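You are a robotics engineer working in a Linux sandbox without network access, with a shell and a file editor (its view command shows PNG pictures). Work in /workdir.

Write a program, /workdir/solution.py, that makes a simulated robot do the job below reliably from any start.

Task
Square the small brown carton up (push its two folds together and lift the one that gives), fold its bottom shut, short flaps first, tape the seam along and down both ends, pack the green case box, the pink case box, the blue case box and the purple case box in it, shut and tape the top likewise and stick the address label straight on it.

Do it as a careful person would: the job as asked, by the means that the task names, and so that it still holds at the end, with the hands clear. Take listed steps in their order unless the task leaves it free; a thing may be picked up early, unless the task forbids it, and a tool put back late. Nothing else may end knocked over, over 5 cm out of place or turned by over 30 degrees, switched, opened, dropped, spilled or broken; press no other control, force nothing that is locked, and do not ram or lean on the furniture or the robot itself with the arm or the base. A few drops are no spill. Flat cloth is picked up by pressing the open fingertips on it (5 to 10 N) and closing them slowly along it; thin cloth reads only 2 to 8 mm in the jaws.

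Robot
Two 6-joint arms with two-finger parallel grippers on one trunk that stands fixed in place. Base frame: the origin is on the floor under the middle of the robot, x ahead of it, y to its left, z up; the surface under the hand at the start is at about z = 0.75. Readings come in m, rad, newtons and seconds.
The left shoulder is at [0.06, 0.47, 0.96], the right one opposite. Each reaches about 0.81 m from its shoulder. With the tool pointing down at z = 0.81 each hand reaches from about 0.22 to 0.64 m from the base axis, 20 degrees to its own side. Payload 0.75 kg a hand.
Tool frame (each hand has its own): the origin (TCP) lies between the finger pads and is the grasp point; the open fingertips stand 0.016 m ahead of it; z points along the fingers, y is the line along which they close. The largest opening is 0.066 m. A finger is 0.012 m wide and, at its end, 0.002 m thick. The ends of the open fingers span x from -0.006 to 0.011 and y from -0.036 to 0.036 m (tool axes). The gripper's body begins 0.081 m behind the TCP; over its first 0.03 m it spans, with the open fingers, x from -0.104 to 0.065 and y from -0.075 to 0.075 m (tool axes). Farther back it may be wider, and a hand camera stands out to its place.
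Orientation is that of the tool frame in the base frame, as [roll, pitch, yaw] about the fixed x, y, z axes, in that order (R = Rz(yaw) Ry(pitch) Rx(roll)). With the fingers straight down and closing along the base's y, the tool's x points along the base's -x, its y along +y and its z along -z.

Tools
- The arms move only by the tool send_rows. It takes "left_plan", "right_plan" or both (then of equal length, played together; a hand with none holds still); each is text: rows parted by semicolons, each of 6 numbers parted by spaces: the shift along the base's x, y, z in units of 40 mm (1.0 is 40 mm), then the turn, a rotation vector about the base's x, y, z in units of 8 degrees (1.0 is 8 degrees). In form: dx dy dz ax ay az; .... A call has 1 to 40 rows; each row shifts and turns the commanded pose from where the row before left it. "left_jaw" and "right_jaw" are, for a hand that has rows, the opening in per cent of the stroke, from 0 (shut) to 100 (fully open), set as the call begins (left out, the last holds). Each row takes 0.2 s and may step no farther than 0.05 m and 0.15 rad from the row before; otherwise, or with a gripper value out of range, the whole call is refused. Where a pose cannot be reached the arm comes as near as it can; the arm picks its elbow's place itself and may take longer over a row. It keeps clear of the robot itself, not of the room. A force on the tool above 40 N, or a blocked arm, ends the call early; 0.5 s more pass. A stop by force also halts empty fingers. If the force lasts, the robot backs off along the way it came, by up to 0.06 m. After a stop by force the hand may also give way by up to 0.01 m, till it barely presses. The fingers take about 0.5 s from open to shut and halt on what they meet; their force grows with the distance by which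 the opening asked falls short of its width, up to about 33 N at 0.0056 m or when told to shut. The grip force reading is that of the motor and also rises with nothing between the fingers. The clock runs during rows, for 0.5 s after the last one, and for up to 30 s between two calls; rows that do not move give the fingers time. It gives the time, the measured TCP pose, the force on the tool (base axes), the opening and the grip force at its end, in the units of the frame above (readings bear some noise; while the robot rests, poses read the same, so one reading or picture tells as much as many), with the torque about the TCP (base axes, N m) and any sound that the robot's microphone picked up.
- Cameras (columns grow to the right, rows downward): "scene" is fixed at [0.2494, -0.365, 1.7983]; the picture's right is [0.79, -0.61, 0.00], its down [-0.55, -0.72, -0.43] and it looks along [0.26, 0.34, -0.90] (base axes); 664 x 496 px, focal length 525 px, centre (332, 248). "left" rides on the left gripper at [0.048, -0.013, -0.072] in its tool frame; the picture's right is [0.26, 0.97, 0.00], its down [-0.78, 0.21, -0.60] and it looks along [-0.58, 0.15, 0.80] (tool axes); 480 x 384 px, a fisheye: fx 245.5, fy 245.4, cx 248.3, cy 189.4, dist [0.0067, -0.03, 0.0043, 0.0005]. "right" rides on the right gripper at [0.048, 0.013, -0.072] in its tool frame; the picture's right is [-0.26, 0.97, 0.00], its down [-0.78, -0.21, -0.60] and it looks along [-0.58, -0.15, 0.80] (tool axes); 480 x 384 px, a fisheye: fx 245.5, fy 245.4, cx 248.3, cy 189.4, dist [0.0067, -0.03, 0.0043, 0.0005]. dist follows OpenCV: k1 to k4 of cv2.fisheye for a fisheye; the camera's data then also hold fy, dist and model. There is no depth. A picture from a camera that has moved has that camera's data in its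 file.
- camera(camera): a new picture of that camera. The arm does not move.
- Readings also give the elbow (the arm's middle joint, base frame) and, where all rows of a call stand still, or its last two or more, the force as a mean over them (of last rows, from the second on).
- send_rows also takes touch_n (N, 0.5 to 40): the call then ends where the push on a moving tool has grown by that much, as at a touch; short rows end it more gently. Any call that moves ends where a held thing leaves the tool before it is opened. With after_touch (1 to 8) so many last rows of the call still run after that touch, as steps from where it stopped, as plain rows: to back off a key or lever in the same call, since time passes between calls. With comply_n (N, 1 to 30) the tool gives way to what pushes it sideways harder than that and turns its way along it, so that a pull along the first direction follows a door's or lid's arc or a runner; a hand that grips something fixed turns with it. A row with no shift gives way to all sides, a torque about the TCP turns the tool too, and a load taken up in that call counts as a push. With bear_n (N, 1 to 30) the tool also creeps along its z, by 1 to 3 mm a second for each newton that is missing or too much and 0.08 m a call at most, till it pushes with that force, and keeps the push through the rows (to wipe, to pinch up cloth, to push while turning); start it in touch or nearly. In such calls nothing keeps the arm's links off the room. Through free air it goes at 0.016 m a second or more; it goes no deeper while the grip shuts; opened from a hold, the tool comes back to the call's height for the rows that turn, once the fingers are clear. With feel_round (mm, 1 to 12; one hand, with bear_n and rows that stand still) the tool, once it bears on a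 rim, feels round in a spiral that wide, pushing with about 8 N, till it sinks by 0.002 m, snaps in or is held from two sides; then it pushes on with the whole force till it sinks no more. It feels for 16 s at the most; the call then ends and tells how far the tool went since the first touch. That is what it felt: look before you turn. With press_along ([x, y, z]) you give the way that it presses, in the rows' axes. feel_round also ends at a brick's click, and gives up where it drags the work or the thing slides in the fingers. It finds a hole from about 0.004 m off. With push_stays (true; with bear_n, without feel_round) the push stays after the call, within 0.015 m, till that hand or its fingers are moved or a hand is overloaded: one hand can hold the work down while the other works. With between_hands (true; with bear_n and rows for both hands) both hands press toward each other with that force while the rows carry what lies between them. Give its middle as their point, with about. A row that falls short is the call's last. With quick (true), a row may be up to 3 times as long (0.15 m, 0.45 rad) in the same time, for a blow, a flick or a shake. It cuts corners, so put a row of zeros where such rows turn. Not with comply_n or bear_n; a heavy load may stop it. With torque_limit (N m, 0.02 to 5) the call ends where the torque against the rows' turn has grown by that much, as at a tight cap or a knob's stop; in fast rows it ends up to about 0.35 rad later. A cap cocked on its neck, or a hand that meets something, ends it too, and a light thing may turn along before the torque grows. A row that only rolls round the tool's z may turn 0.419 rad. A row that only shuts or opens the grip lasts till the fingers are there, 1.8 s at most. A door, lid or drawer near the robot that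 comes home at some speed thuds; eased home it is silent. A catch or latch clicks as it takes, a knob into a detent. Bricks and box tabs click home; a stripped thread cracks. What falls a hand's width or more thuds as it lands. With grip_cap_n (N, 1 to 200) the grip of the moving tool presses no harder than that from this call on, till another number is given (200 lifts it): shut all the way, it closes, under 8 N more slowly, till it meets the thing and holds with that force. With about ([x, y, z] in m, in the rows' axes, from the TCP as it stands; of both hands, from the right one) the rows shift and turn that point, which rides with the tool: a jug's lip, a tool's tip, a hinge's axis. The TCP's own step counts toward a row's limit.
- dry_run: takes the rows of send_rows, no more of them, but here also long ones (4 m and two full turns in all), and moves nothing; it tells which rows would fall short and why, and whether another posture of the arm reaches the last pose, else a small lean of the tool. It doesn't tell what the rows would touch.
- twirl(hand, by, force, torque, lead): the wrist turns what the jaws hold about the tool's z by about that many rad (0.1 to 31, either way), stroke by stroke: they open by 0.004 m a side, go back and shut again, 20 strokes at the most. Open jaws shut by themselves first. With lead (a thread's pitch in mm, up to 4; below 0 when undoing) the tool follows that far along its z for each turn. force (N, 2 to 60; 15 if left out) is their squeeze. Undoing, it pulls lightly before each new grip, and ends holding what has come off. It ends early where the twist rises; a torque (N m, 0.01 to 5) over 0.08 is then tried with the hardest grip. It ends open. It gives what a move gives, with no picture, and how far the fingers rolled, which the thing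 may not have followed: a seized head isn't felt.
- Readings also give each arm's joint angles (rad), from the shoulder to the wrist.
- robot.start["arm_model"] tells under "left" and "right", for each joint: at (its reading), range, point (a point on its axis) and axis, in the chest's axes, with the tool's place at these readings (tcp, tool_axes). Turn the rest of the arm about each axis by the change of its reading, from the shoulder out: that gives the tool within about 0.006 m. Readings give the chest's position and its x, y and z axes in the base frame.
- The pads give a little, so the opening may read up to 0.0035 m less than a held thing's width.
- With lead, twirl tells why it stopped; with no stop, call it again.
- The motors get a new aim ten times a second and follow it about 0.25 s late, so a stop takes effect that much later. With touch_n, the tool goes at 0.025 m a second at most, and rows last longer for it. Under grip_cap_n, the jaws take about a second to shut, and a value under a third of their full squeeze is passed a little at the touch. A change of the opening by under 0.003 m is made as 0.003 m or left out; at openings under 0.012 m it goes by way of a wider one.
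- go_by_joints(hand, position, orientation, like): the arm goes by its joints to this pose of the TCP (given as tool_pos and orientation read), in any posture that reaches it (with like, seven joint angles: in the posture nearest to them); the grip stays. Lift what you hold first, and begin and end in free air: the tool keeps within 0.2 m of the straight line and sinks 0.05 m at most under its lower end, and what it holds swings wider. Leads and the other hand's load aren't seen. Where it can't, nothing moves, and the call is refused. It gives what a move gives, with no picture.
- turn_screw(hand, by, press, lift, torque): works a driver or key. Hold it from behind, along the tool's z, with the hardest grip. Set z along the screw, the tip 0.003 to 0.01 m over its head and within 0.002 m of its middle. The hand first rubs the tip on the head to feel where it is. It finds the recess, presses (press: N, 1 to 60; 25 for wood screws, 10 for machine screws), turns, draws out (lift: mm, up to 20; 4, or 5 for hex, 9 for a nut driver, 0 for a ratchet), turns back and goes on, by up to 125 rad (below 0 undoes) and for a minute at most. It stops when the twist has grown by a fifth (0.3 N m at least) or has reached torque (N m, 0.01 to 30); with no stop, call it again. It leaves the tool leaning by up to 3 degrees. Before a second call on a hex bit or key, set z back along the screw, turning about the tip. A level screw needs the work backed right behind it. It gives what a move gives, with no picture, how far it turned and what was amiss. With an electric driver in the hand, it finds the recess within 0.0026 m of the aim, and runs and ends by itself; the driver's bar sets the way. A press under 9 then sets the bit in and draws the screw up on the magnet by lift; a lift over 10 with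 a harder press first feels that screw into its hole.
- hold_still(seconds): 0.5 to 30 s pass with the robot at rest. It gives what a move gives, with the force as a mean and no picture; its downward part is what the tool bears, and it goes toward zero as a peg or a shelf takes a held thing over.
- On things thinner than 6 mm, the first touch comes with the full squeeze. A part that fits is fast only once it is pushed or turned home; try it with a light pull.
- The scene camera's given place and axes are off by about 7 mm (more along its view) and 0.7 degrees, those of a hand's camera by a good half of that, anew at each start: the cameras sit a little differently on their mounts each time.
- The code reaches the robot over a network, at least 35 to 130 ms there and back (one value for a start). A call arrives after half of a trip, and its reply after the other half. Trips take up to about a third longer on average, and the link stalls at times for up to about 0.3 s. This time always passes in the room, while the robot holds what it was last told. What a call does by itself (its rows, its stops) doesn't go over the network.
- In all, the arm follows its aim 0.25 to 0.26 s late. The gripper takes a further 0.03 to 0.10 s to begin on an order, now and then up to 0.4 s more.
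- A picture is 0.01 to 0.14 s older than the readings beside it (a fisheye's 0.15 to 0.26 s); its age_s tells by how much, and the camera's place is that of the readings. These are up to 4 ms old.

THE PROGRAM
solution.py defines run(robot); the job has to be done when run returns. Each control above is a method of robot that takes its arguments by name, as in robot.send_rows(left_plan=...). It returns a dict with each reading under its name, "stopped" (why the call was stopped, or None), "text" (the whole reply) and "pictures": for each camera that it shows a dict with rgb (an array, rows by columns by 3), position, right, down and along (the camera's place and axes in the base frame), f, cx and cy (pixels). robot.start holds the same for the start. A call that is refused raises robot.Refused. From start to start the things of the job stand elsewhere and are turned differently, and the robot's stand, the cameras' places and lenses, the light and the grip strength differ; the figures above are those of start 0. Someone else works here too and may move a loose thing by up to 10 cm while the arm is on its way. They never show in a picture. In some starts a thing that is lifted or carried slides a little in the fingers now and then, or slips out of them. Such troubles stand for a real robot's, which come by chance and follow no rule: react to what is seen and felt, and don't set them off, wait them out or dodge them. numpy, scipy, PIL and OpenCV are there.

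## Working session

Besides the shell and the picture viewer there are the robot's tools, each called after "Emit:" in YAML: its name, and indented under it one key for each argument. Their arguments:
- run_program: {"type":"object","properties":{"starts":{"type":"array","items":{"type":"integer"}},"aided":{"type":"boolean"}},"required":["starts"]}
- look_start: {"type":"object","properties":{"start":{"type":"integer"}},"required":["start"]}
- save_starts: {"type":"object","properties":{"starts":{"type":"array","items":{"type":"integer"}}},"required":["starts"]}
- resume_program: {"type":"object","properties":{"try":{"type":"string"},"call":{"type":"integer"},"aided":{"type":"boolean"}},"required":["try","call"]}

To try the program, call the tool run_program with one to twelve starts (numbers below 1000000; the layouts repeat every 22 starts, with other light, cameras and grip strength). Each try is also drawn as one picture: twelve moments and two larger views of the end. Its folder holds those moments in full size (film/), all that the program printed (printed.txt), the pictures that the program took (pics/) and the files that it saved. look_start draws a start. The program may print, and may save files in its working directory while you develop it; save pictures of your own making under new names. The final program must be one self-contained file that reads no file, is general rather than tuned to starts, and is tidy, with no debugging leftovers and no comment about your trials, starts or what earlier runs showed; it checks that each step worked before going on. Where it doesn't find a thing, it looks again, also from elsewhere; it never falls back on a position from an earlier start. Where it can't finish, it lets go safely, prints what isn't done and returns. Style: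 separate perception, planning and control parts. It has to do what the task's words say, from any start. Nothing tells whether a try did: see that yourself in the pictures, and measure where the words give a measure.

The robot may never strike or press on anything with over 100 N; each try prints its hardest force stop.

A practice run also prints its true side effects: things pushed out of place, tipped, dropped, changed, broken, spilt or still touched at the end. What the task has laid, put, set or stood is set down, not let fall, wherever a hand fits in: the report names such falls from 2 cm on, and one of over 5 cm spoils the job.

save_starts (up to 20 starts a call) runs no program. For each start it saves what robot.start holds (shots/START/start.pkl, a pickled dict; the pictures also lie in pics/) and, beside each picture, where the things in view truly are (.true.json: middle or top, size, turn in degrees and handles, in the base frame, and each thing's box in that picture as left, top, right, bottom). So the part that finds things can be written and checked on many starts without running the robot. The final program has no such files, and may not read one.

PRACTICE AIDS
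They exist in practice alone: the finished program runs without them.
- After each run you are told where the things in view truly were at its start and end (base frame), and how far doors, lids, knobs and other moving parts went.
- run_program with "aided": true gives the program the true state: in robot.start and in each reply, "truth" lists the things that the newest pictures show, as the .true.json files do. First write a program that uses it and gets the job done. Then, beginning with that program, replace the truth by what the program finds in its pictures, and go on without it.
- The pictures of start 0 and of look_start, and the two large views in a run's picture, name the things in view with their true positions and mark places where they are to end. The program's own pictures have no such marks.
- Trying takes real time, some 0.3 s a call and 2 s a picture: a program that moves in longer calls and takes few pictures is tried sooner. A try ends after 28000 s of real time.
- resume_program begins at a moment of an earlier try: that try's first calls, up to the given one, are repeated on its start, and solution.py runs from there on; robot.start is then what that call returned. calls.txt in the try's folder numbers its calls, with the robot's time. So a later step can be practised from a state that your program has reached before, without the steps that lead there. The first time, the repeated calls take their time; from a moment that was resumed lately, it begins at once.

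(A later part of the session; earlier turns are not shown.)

```bash
cd /workdir; ls; ls final tools exp; wc -l final/*
```

```text
__pycache__
exp
final
mk.sh
pics
runs
shots
solution.py
src
start0
tools
view
exp:
cal.py
e1.py
e10.py
e11.py
e12.py
e13.py
e14.py
e15.py
e16.py
e17.py
e18.py
e19.py
e2.py
e20.py
e21.py
e22.py
e23.py
e24.py
e25.py
e26.py
e27.py
e28.py
e29.py
e3.py
e30.py
e31.py
e32.py
e33.py
e34.py
e35.py
e36.py
e37.py
e4.py
e5.py
e6.py
e7.py
e8.py
e9.py

final:
a_geometry.py
b_vision.py
c_things.py
d_planning.py
e_control.py

tools:
F.py
T.py
calfit.py
calmodel.py
crop.py
geo.py
jfit.py
jfit2.py
jfit3.py
mock.py
pics.py
restfit.py
sheet.py
sweep.py
t_cal.py
t_dims.py
t_dims2.py
t_find.py
tab.py
  148 final/a_geometry.py
  339 final/b_vision.py
  225 final/c_things.py
  180 final/d_planning.py
  217 final/e_control.py
 1109 total
```

```bash
cd /workdir; cat final/a_geometry.py final/b_vision.py
```

```text
"""Squares up a flat carton, tapes its bottom, packs four boxes, tapes its top and labels it.

Parts: geometry and the arm's model; perception (edge models fitted to pictures);
planning (hand poses and free ways); control (moves, presses); the steps of the job.
Lengths are in metres, angles in degrees unless they are joint angles or rotation vectors.
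"""
import copy
import heapq
import itertools
import math

import cv2
import numpy as np
from scipy.linalg import block_diag
from scipy.spatial.distance import cdist
from scipy.spatial.transform import Rotation

# ======================================================================================
# Geometry
# ======================================================================================

X, Y, Z = np.eye(3)
TABLE = 0.75
HANDS = ('left', 'right')
SIDE = {'left': 1, 'right': -1}
OTHER = {'left': 'right', 'right': 'left'}


class Trouble(Exception):
    """A step could not be done."""


def sin(a):
    return math.sin(math.radians(a))


def cos(a):
    return math.cos(math.radians(a))


def norm(v):
    return float(np.linalg.norm(v))


def unit(v):
    return np.asarray(v, float) / norm(v)


def level(v):
    return unit([v[0], v[1], 0.0])


def heading(v):
    return math.degrees(math.atan2(v[1], v[0]))


def wrap(a, period=360.0):
    return (a + period / 2) % period - period / 2


def rx(a):
    return np.array([[1, 0, 0], [0, cos(a), -sin(a)], [0, sin(a), cos(a)]])


def ry(a):
    return np.array([[cos(a), 0, sin(a)], [0, 1, 0], [-sin(a), 0, cos(a)]])


def rz(a):
    return np.array([[cos(a), -sin(a), 0], [sin(a), cos(a), 0], [0, 0, 1]])


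def turn(vector):
    return cv2.Rodrigues(np.asarray(vector, float))[0]


def rotvec(R):
    return Rotation.from_matrix(R).as_rotvec()


def frame(z, y):
    """Axes with the given z, and y as near to the given one as can be."""
    z = unit(z)
    y = unit(y - z * np.dot(y, z))
    return np.column_stack([np.cross(y, z), y, z])


# ---- The arms: six joints each, the last three meeting in the wrist ---------------------

UPPER_ARM = np.array([0.06, 0.0, 0.30])
FOREARM = 0.30
WRIST_TO_TCP = 0.20
LINK_TO_TOOL = np.array([[0, 0, 1], [0, 1, 0], [-1, 0, 0.0]])
JOINT_MIN = np.array([-3.054, -1.815, 0.035, -3.054, -1.832, -3.054])
JOINT_MAX = np.array([3.054, 1.221, 3.106, 3.054, 2.199, 3.054])


def shoulder(hand):
    return np.array([0.06, 0.47 * SIDE[hand], 0.96])


def chain(hand, q):
    """The tool's pose, and a point on each joint's axis with that axis."""
    way = -SIDE[hand]
    a = np.degrees(q)
    R1 = rz(way * a[0])
    elbow = shoulder(hand) + R1 @ ry(a[1]) @ UPPER_ARM
    R3 = R1 @ ry(a[1] + a[2] - 90)
    wrist = elbow + R3[:, 0] * FOREARM
    R4 = R3 @ rx(way * a[3])
    R6 = R4 @ ry(a[4]) @ rx(way * a[5])
    points = np.array([shoulder(hand), shoulder(hand), elbow, wrist, wrist, wrist])
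    axes = np.array([way * Z, R1[:, 1], R1[:, 1], way * R3[:, 0], R4[:, 1], way * R6[:, 0]])
    return (wrist + R6[:, 0] * WRIST_TO_TCP, R6 @ LINK_TO_TOOL), points, axes


def fk(hand, q):
    return chain(hand, q)[0]


def stretch(hand, pose):
    """How far the wrist is from the shoulder."""
    return norm(pose[0] - WRIST_TO_TCP * pose[1][:, 2] - shoulder(hand))


def ik(hand, pose):
    """All joint angles within range that give the pose, elbow up."""
    p, R = pose
    way = -SIDE[hand]
    w = p - WRIST_TO_TCP * R[:, 2] - shoulder(hand)
    out, far, upper = math.hypot(w[0], w[1]), norm(w), norm(UPPER_ARM)
    if not 0.05 < far < upper + FOREARM:
        return []
    rise = math.atan2(w[2], out) + math.acos((upper ** 2 + far ** 2 - FOREARM ** 2) / (2 * upper * far))
    q2 = math.pi / 2 - rise - math.atan2(UPPER_ARM[0], UPPER_ARM[2])
    dip = math.atan2(upper * math.sin(rise) - w[2], out - upper * math.cos(rise))
    M = (rz(heading(w)) @ ry(math.degrees(dip))).T @ R @ LINK_TO_TOOL.T
    found = []
    for g in (1, -1):
        q = np.array([way * math.radians(heading(w)), q2, dip + math.pi / 2 - q2,
                      way * math.atan2(g * M[1, 0], -g * M[2, 0]),
                      g * math.acos(np.clip(M[0, 0], -1, 1)),
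                      way * math.atan2(g * M[0, 1], g * M[0, 2])])
        if (q >= JOINT_MIN).all() and (q <= JOINT_MAX).all():
            found.append(q)
    return found


# ======================================================================================
# Perception: pictures, and edge models fitted to them
# ======================================================================================

# Hues as (log red/green, log blue/green) under white light.
HUES = {'card': (0.20, -0.275), 'tape': (0.40, -0.80), 'red': (0.95, -0.06), 'green': (-0.65, -0.39),
        'pink': (0.37, 0.21), 'blue': (-0.36, 0.64), 'purple': (0.40, 0.73)}


def ramp(x, low, high):
    return np.clip((x - low) / (high - low), 0, 1)


class View:
    """A picture with its lens and the camera's pose; `fix` (a turn and a shift) corrects that pose."""

    def __init__(self, picture, pose, white=None):
        self.rgb = np.asarray(picture['rgb'])
        self.given, self.fix = pose, np.zeros(6)
        self.focal = np.array([picture['f'], picture.get('fy', picture['f'])])
        self.middle = np.array([picture['cx'], picture['cy']]) - 0.5
        self.lens = np.array(picture['dist'], float) if picture.get('model') == 'fisheye' else None
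        self.colour = cv2.GaussianBlur(self.rgb.astype(np.float32), (0, 0), 0.7) + 4
        self.white, bright = self._white(white)
        self.hue = np.log(self.colour[..., ::2] / self.colour[..., 1:2]) - self.white
        self.light = self.colour.mean(2) / bright
        self.maps = {}

    def _white(self, white):
        """The hue of white (found among the lightest pixels unless it is given), and its brightness."""
        c = self.colour[::4, ::4].reshape(-1, 3)
        c = c[c.max(1) < 257]
        hue, dimmest = np.log(c[:, ::2] / c[:, 1:2]), c.min(1)
        if white is None:
            white = np.median(hue[dimmest >= np.percentile(dimmest, 94)], 0)
        grey = (np.linalg.norm(hue - white, axis=1) < 0.1) & (dimmest > 0.5 * np.percentile(dimmest, 97))
        return white, np.percentile(c[grey].mean(1), 75) if grey.sum() > 50 else 190.0

    def like(self, stuff):
        """For each pixel, from 0 to 1, how much it looks like that stuff."""
        if stuff not in self.maps:
            grey = 1 - ramp(np.linalg.norm(self.hue, axis=2), 0.16, 0.28)
            if stuff == 'dark':
                m = np.maximum(grey * (1 - ramp(self.light, 0.38, 0.50)), 1 - ramp(self.light, 0.10, 0.16))
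            elif stuff == 'slate':
                m = grey * (1 - ramp(self.light, 0.55, 0.72))
            elif stuff == 'white':
                m = grey * ramp(self.light, 0.60, 0.85)
            else:
                size = norm(HUES[stuff])
                a, b = unit(HUES[stuff])
                along = self.hue[..., 0] * a + self.hue[..., 1] * b
                across = np.abs(self.hue[..., 0] * b - self.hue[..., 1] * a) / np.maximum(along, 0.1)
                least = 0.62 if stuff == 'tape' else 0.45
                m = (ramp(along / size, least, least + 0.25) * (1 - ramp(across, 0.26, 0.42))
                     * ramp(self.light, 0.10, 0.18))
            self.maps[stuff] = m.astype(np.float32)
        return self.maps[stuff]

    def pose(self, fix=None):
        fix = self.fix if fix is None else fix
        return self.given[0] + fix[3:], turn(fix[:3]) @ self.given[1]

    def _bend(self, angle):
        k, a2 = self.lens, angle * angle
        return 1 + a2 * (k[0] + a2 * (k[1] + a2 * (k[2] + a2 * k[3])))

    def project(self, points, fix=None):
        place, axes = self.pose(fix)
        P = (np.asarray(points, float) - place) @ axes
        if self.lens is None:
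            return P[..., :2] / np.maximum(P[..., 2:], 1e-6) * self.focal + self.middle
        r = np.maximum(np.hypot(P[..., 0], P[..., 1]), 1e-9)
        angle = np.minimum(np.arctan2(r, P[..., 2]), 1.7)
        return P[..., :2] * (angle * self._bend(angle) / r)[..., None] * self.focal + self.middle

    def rays(self, pixels, fix=None):
        m = (np.asarray(pixels, float) - self.middle) / self.focal
        r = np.maximum(np.hypot(m[..., 0], m[..., 1]), 1e-9)
        angle = np.arctan(r) if self.lens is None else r
        if self.lens is not None:
            for _ in range(8):
                angle = np.minimum(r / self._bend(angle), 1.7)
        d = np.concatenate([m * (np.sin(angle) / r)[..., None], np.cos(angle)[..., None]], -1)
        return d @ self.pose(fix)[1].T

    def on_level(self, pixels, height):
        place, d = self.pose()[0], self.rays(pixels)
        return place + d * ((height - place[2]) / np.minimum(d[..., 2], -1e-3))[..., None]

    def shows(self, pixels, margin=4):
        rows, columns = self.light.shape
        inside = ((pixels > margin) & (pixels < [columns - 1 - margin, rows - 1 - margin])).all(-1)
        if self.lens is None:
            return inside
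        return inside & (np.linalg.norm(pixels - self.middle, axis=-1) < 0.98 * self.focal[0])

    @staticmethod
    def read(image, pixels):
        """The image's values at the pixels, between them where need be."""
        flat = np.asarray(pixels, np.float32).reshape(-1, 2)
        grid = np.resize(flat, (len(flat) // 1024 + 1, 1024, 2))
        values = cv2.remap(image, grid, None, cv2.INTER_LINEAR).reshape((-1,) + image.shape[2:])
        return values[:len(flat)].reshape(np.shape(pixels)[:-1] + image.shape[2:])


class Shape:
    """Flat panels, each a corner and two sides at right angles, with its stuff and thickness."""

    def __init__(self, panels, stuff, thick):
        self.panels, self.stuff, self.thick = np.asarray(panels, float), list(stuff), np.asarray(thick, float)
        normals = np.cross(self.panels[:, 1], self.panels[:, 2])
        self.normals = normals / np.linalg.norm(normals, axis=1, keepdims=True)

    @classmethod
    def joined(cls, shapes):
        return cls(np.concatenate([s.panels for s in shapes]), sum((s.stuff for s in shapes), []),
                   np.concatenate([s.thick for s in shapes]))

    @classmethod
    def block(cls, middle, size, stuff='', axes=np.eye(3)):
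        sides = axes.T * np.array(size)[:, None]
        corner = np.array(middle) - sides.sum(0) / 2
        return cls([(corner + sides[k] * end, sides[k - 1], sides[k - 2]) for k in range(3) for end in (0, 1)],
                   [stuff] * 6, [0] * 6)

    @classmethod
    def drum(cls, middle, radius, height, stuff, sides=14):
        """A cylinder about z, as a prism whose ends are each a fan of strips."""
        panels, half, radius = [], math.pi / sides * radius, radius * 0.993
        for k in range(sides):
            out, round_ = rz(360 * k / sides)[:, :2].T
            corner = np.array(middle) + out * radius - round_ * half - Z * height / 2
            panels.append((corner, 2 * half * round_, height * Z))
            if k < sides / 2:
                panels += [(corner + end * height * Z, 2 * half * round_, -2 * radius * out) for end in (0, 1)]
        return cls(panels, [stuff] * len(panels), [0] * len(panels))

    def placed(self, place, axes):
        panels = self.panels @ axes.T
        panels[:, 0] += place
        return Shape(panels, self.stuff, self.thick)

    def points(self, panel, where):
        p = self.panels[panel]
        return p[:, 0] + p[:, 1] * where[:, :1] + p[:, 2] * where[:, 1:]

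    def cast(self, origin, rays):
        """For each ray the distance to the first panel that it meets, and which that is (-1: none)."""
        corner = self.panels[:, 0] - origin
        slope = rays @ self.normals.T
        far = (corner * self.normals).sum(1) / np.where(np.abs(slope) < 1e-9, 1e-9, slope)
        hit = far > 0
        for side in (self.panels[:, 1], self.panels[:, 2]):
            share = (far * (rays @ side.T) - (corner * side).sum(1)) / (side * side).sum(1)
            hit &= (share >= 0) & (share <= 1)
        far = np.where(hit, far, np.inf)
        return far.min(1), np.where(hit.any(1), far.argmin(1), -1)

    def distance(self, points):
        """How far each point is from the nearest panel."""
        corner, square = self.panels[:, 0], 0.0
        for side in (self.panels[:, 1], self.panels[:, 2]):
            length = np.linalg.norm(side, axis=1)
            along = (points @ side.T - (corner * side).sum(1)) / length
            square = square + (along - np.clip(along, 0, length)) ** 2
        square = square + (points @ self.normals.T - (corner * self.normals).sum(1)) ** 2
        return (np.sqrt(square) - self.thick / 2).min(-1)

    def rims(self, spacing):
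        """Points along the panels' edges: panel, place on it, and the edge's direction there."""
        lengths = np.linalg.norm(self.panels[:, 1:], axis=2).ravel()
        counts = np.maximum(1, np.round(lengths / spacing)).astype(int)
        side = np.repeat(np.arange(len(counts)), counts)
        share = (np.arange(len(side)) - np.repeat(np.cumsum(counts) - counts, counts) + 0.5) / counts[side]
        side, share, end = np.tile(side, 2), np.tile(share, 2), np.repeat([0.0, 1.0], len(side))
        where = np.where(side[:, None] % 2, np.column_stack([end, share]), np.column_stack([share, end]))
        return side // 2, where, self.panels[side // 2, 1 + side % 2] / lengths[side, None]


class Edges:
    """The edges of a shape that a view should show, with the stuff on either side of them."""

    def __init__(self, view, shape, fix, spacing=0.008):
        place = view.pose(fix)[0]
        panel, where, along = shape.rims(spacing)
        points = shape.points(panel, where)
        far = np.linalg.norm(points - place, axis=1)
        keep = np.flatnonzero(view.shows(view.project(points, fix)))
        keep = keep[shape.cast(place, (points[keep] - place) / far[keep, None])[0] > far[keep] - 0.002]
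        keep = keep[np.unique(np.round(points[keep] * 2000), axis=0, return_index=True)[1]]
        panel, where, points = panel[keep], where[keep], points[keep]
        pixels = view.project(points, fix)
        tangent = view.project(points + 0.001 * along[keep], fix) - pixels
        across = tangent[:, ::-1] * [1, -1] / np.maximum(np.linalg.norm(tangent, axis=1, keepdims=True), 1e-9)
        rays = [view.rays(pixels + s * across, fix) for s in (-0.7, 0.7)]
        (far_a, a), (far_b, b) = [shape.cast(place, r) for r in rays]
        stuff = np.array(shape.stuff + [''])
        bent = np.abs((shape.normals[a] * shape.normals[b]).sum(1)) < 0.85
        apart = np.abs(np.minimum(far_a, 9) - np.minimum(far_b, 9)) > 0.015
        differ = stuff[a] != stuff[b]
        keep = differ | ((a != b) & (bent | apart))
        outward = (rays[1] - rays[0]) * ((b < 0) * 1.0 - (a < 0))[:, None]
        lift = np.sign((outward * shape.normals[panel]).sum(1)) * shape.thick[panel] / 2
        self.view, self.panel, self.where, self.across = view, panel[keep], where[keep], across[keep]
        self.lift, self.sides, self.outline = lift[keep], (stuff[a][keep], stuff[b][keep]), differ[keep]

    def points(self, shape, first=0, chosen=slice(None)):
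        """The edge points on that shape, whose panels are counted from `first` on."""
        panel = self.panel[chosen] - first
        return shape.points(panel, self.where[chosen]) + shape.normals[panel] * self.lift[chosen, None]

    def search(self, pixels, reach):
        """Across each edge: how far off the picture's edge is, how clear it is, and whether an arm hides it."""
        view, steps = self.view, np.arange(-reach - 3, reach + 4)
        spots = pixels[:, None] + steps[None, :, None] * self.across[:, None]
        colour = np.log(view.read(view.colour, spots) + 10)
        change = np.linalg.norm(colour[:, 4:-2] - colour[:, 2:-4], axis=2)
        before, after = slice(1, -5), slice(5, -1)
        agrees = np.zeros(change.shape)
        for stuff in (set(self.sides[0]) | set(self.sides[1])) - {''}:
            like = view.read(view.like(stuff), spots)
            a, b = (self.sides[0] == stuff)[:, None], (self.sides[1] == stuff)[:, None]
            step = (like[:, before] - like[:, after]) * (a * 1.0 - b)
            agrees = np.maximum(agrees, np.where(a & b, like[:, before] * like[:, after], step))
        dark = view.read(view.like('dark'), spots)
        a, b = [~np.isin(side, ('dark', 'slate'))[:, None] for side in self.sides]
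        hidden = np.maximum(dark[:, before] * a, dark[:, after] * b)
        score = agrees * (1 - hidden) * change / (change + 0.15) * np.exp(-0.4 * (steps[3:-3] / reach) ** 2)
        row, best = np.arange(len(score)), score.argmax(1)
        for _ in range(3):
            best = np.clip(best, 1, score.shape[1] - 2)
            left, peak, right = [change[row, best + k] for k in (-1, 0, 1)]
            off = best - reach + np.clip(0.5 * (right - left) / np.maximum(2 * peak - left - right, 1e-6), -0.6, 0.6)
            best = best + np.argmax([left, peak, right], 0) - 1
        return off, ramp(score.max(1), 0.12, 0.35), hidden[:, reach] > 0.5


class Fit:
    """The numbers of some models and a view's fix, fitted to the edges in that view.

    `models` maps names to (build, numbers, indices of the free numbers). The unknowns are the fix and then each
    model's free numbers; `mean` and `covariance` tell what is known of them before, and `state` starts there."""

    def __init__(self, view, models, mean, covariance, reaches, start=None):
        self.view, self.models, self.mean, self.prior = view, models, mean, np.linalg.inv(covariance)
        self.state, self.nudge = (mean if start is None else start).copy(), 0.02 * np.sqrt(np.diag(covariance))
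        ends = 6 + np.cumsum([len(free) for _, _, free in models.values()])
        self.slots = {name: np.arange(end - len(models[name][2]), end) for name, end in zip(models, ends)}
        self.covariance, self.agreed, self.shown = covariance, dict.fromkeys(models, 0), dict.fromkeys(models, 0)
        for reach in reaches:
            self._improve(reach)

    def numbers(self, name, state=None):
        _, numbers, free = self.models[name]
        numbers = np.array(numbers, float)
        numbers[free] = (self.state if state is None else state)[self.slots[name]]
        return numbers

    def match(self, name):
        """The share of the thing's outline, as far as no arm hides it, that lies on an edge in the picture."""
        return self.agreed[name] / max(1, self.shown[name])

    def _improve(self, reach):
        view, fix = self.view, self.state[:6]
        shapes = {name: build(self.numbers(name)) for name, (build, _, _) in self.models.items()}
        whole = Shape.joined(list(shapes.values()))
        edges = Edges(view, whole, fix)
        if not len(edges.panel):
            return
        points = edges.points(whole)
        pixels = view.project(points, fix)
        off, clear, hidden = edges.search(pixels, reach)
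        slope, nudges, own, first = np.zeros((len(off), len(self.state))), np.diag(self.nudge), {}, 0
        for j in range(6):
            slope[:, j] = ((view.project(points, fix + nudges[j, :6]) - pixels) * edges.across).sum(1)
        for name, shape in shapes.items():
            mine = own[name] = (edges.panel >= first) & (edges.panel < first + len(shape.panels))
            for j in self.slots[name] if mine.any() else ():
                moved = edges.points(self.models[name][0](self.numbers(name, self.state + nudges[j])), first, mine)
                slope[mine, j] = ((view.project(moved, fix) - pixels[mine]) * edges.across[mine]).sum(1)
            first += len(shape.panels)
        slope /= self.nudge
        step, left = np.zeros(len(self.state)), off
        for width in np.array([0.6, 0.4, 0.28, 0.2, 0.2]) * max(reach, 4):
            weight = clear * np.where(edges.outline, 1, 0.35) / (1 + (left / width) ** 2) ** 2 / max(1.5, width) ** 2
            self.covariance = np.linalg.inv(slope.T @ (slope * weight[:, None]) + self.prior)
            step = self.covariance @ (slope.T @ (weight * off) + self.prior @ (self.mean - self.state))
            left = off - slope @ step
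        self.state += step
        good = (np.abs(left) < 1.6) & (clear > 0.3)
        for name, mine in own.items():
            self.agreed[name] = int((good & mine & edges.outline).sum())
            self.shown[name] = int(((good | ~hidden) & mine & edges.outline).sum())


def patches(view, stuff, height, radius, count, core=None):
    """The places on a level over the work table where that stuff makes a patch, maybe round a core of another."""
    cell = 0.005
    grid = np.stack(np.broadcast_arrays(*np.ix_(np.arange(0.1, 0.9, cell), np.arange(-0.9, 0.7, cell)), height), -1)
    pixels = view.project(grid)
    usable = view.shows(pixels) & (grid[..., 0] > 0.25)

    def spread(what, share):
        return cv2.GaussianBlur(view.read(view.like(what), pixels) * usable, (0, 0), share * radius / cell)

    score = spread(stuff, 0.55) - spread(stuff, 1.3)
    score *= (spread(core, 0.2) if core else 1) * (np.abs(grid[..., 0] - 0.53) < 0.25)
    found = []
    while len(found) < count and score.max() > 0.02:
        found.append(grid.reshape(-1, 3)[score.argmax()])
        score[np.linalg.norm(grid - found[-1], axis=2) < radius] = 0
    return found


def slide_to_fit(view, shape, middle, shift, swing, step=0.008):
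    """The level shift and the turn about `middle` that lay the shape's outline best on the picture."""
    edges, stuff = Edges(view, shape, view.fix, 0.014), shape.stuff[0]
    way = ((edges.sides[0] == stuff) & (edges.sides[1] == '')) * 1.0 - ((edges.sides[1] == stuff) & (edges.sides[0] == ''))
    if np.count_nonzero(way) < 6:
        return np.zeros(3)
    points = edges.points(shape)[way != 0]
    blur = 0.6 * step * view.focal[0] / norm(middle - view.pose()[0])
    image = cv2.GaussianBlur(view.like(stuff), (0, 0), blur)
    pixels, far = view.project(points), np.linalg.norm(points - view.pose()[0], axis=1, keepdims=True)
    out = (view.rays(pixels + 1.2 * blur * (edges.across * way[:, None])[way != 0]) - view.rays(pixels)) * far
    line = np.arange(-round(shift / step), round(shift / step) + 1) * step
    shifts = np.array([(a, b, 0) for a in line for b in line if math.hypot(a, b) <= shift + step / 2])
    turns = round(math.radians(swing) * np.linalg.norm((points - middle)[:, :2], axis=1).max() / step / 1.4)
    best, result = -1.0, np.zeros(3)
    for angle in np.arange(-turns, turns + 1) * swing / max(turns, 1):
        inner, outer = [view.read(image, view.project(middle + (points - middle + s * out) @ rz(angle).T + shifts[:, None]))
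                        for s in (-1, 1)]
        score = (inner - outer).mean(1) - 0.15 * np.linalg.norm(shifts, axis=1)
        if score.max() > best:
            best, result = score.max(), np.array([*shifts[score.argmax()][:2], angle])
    return result
```

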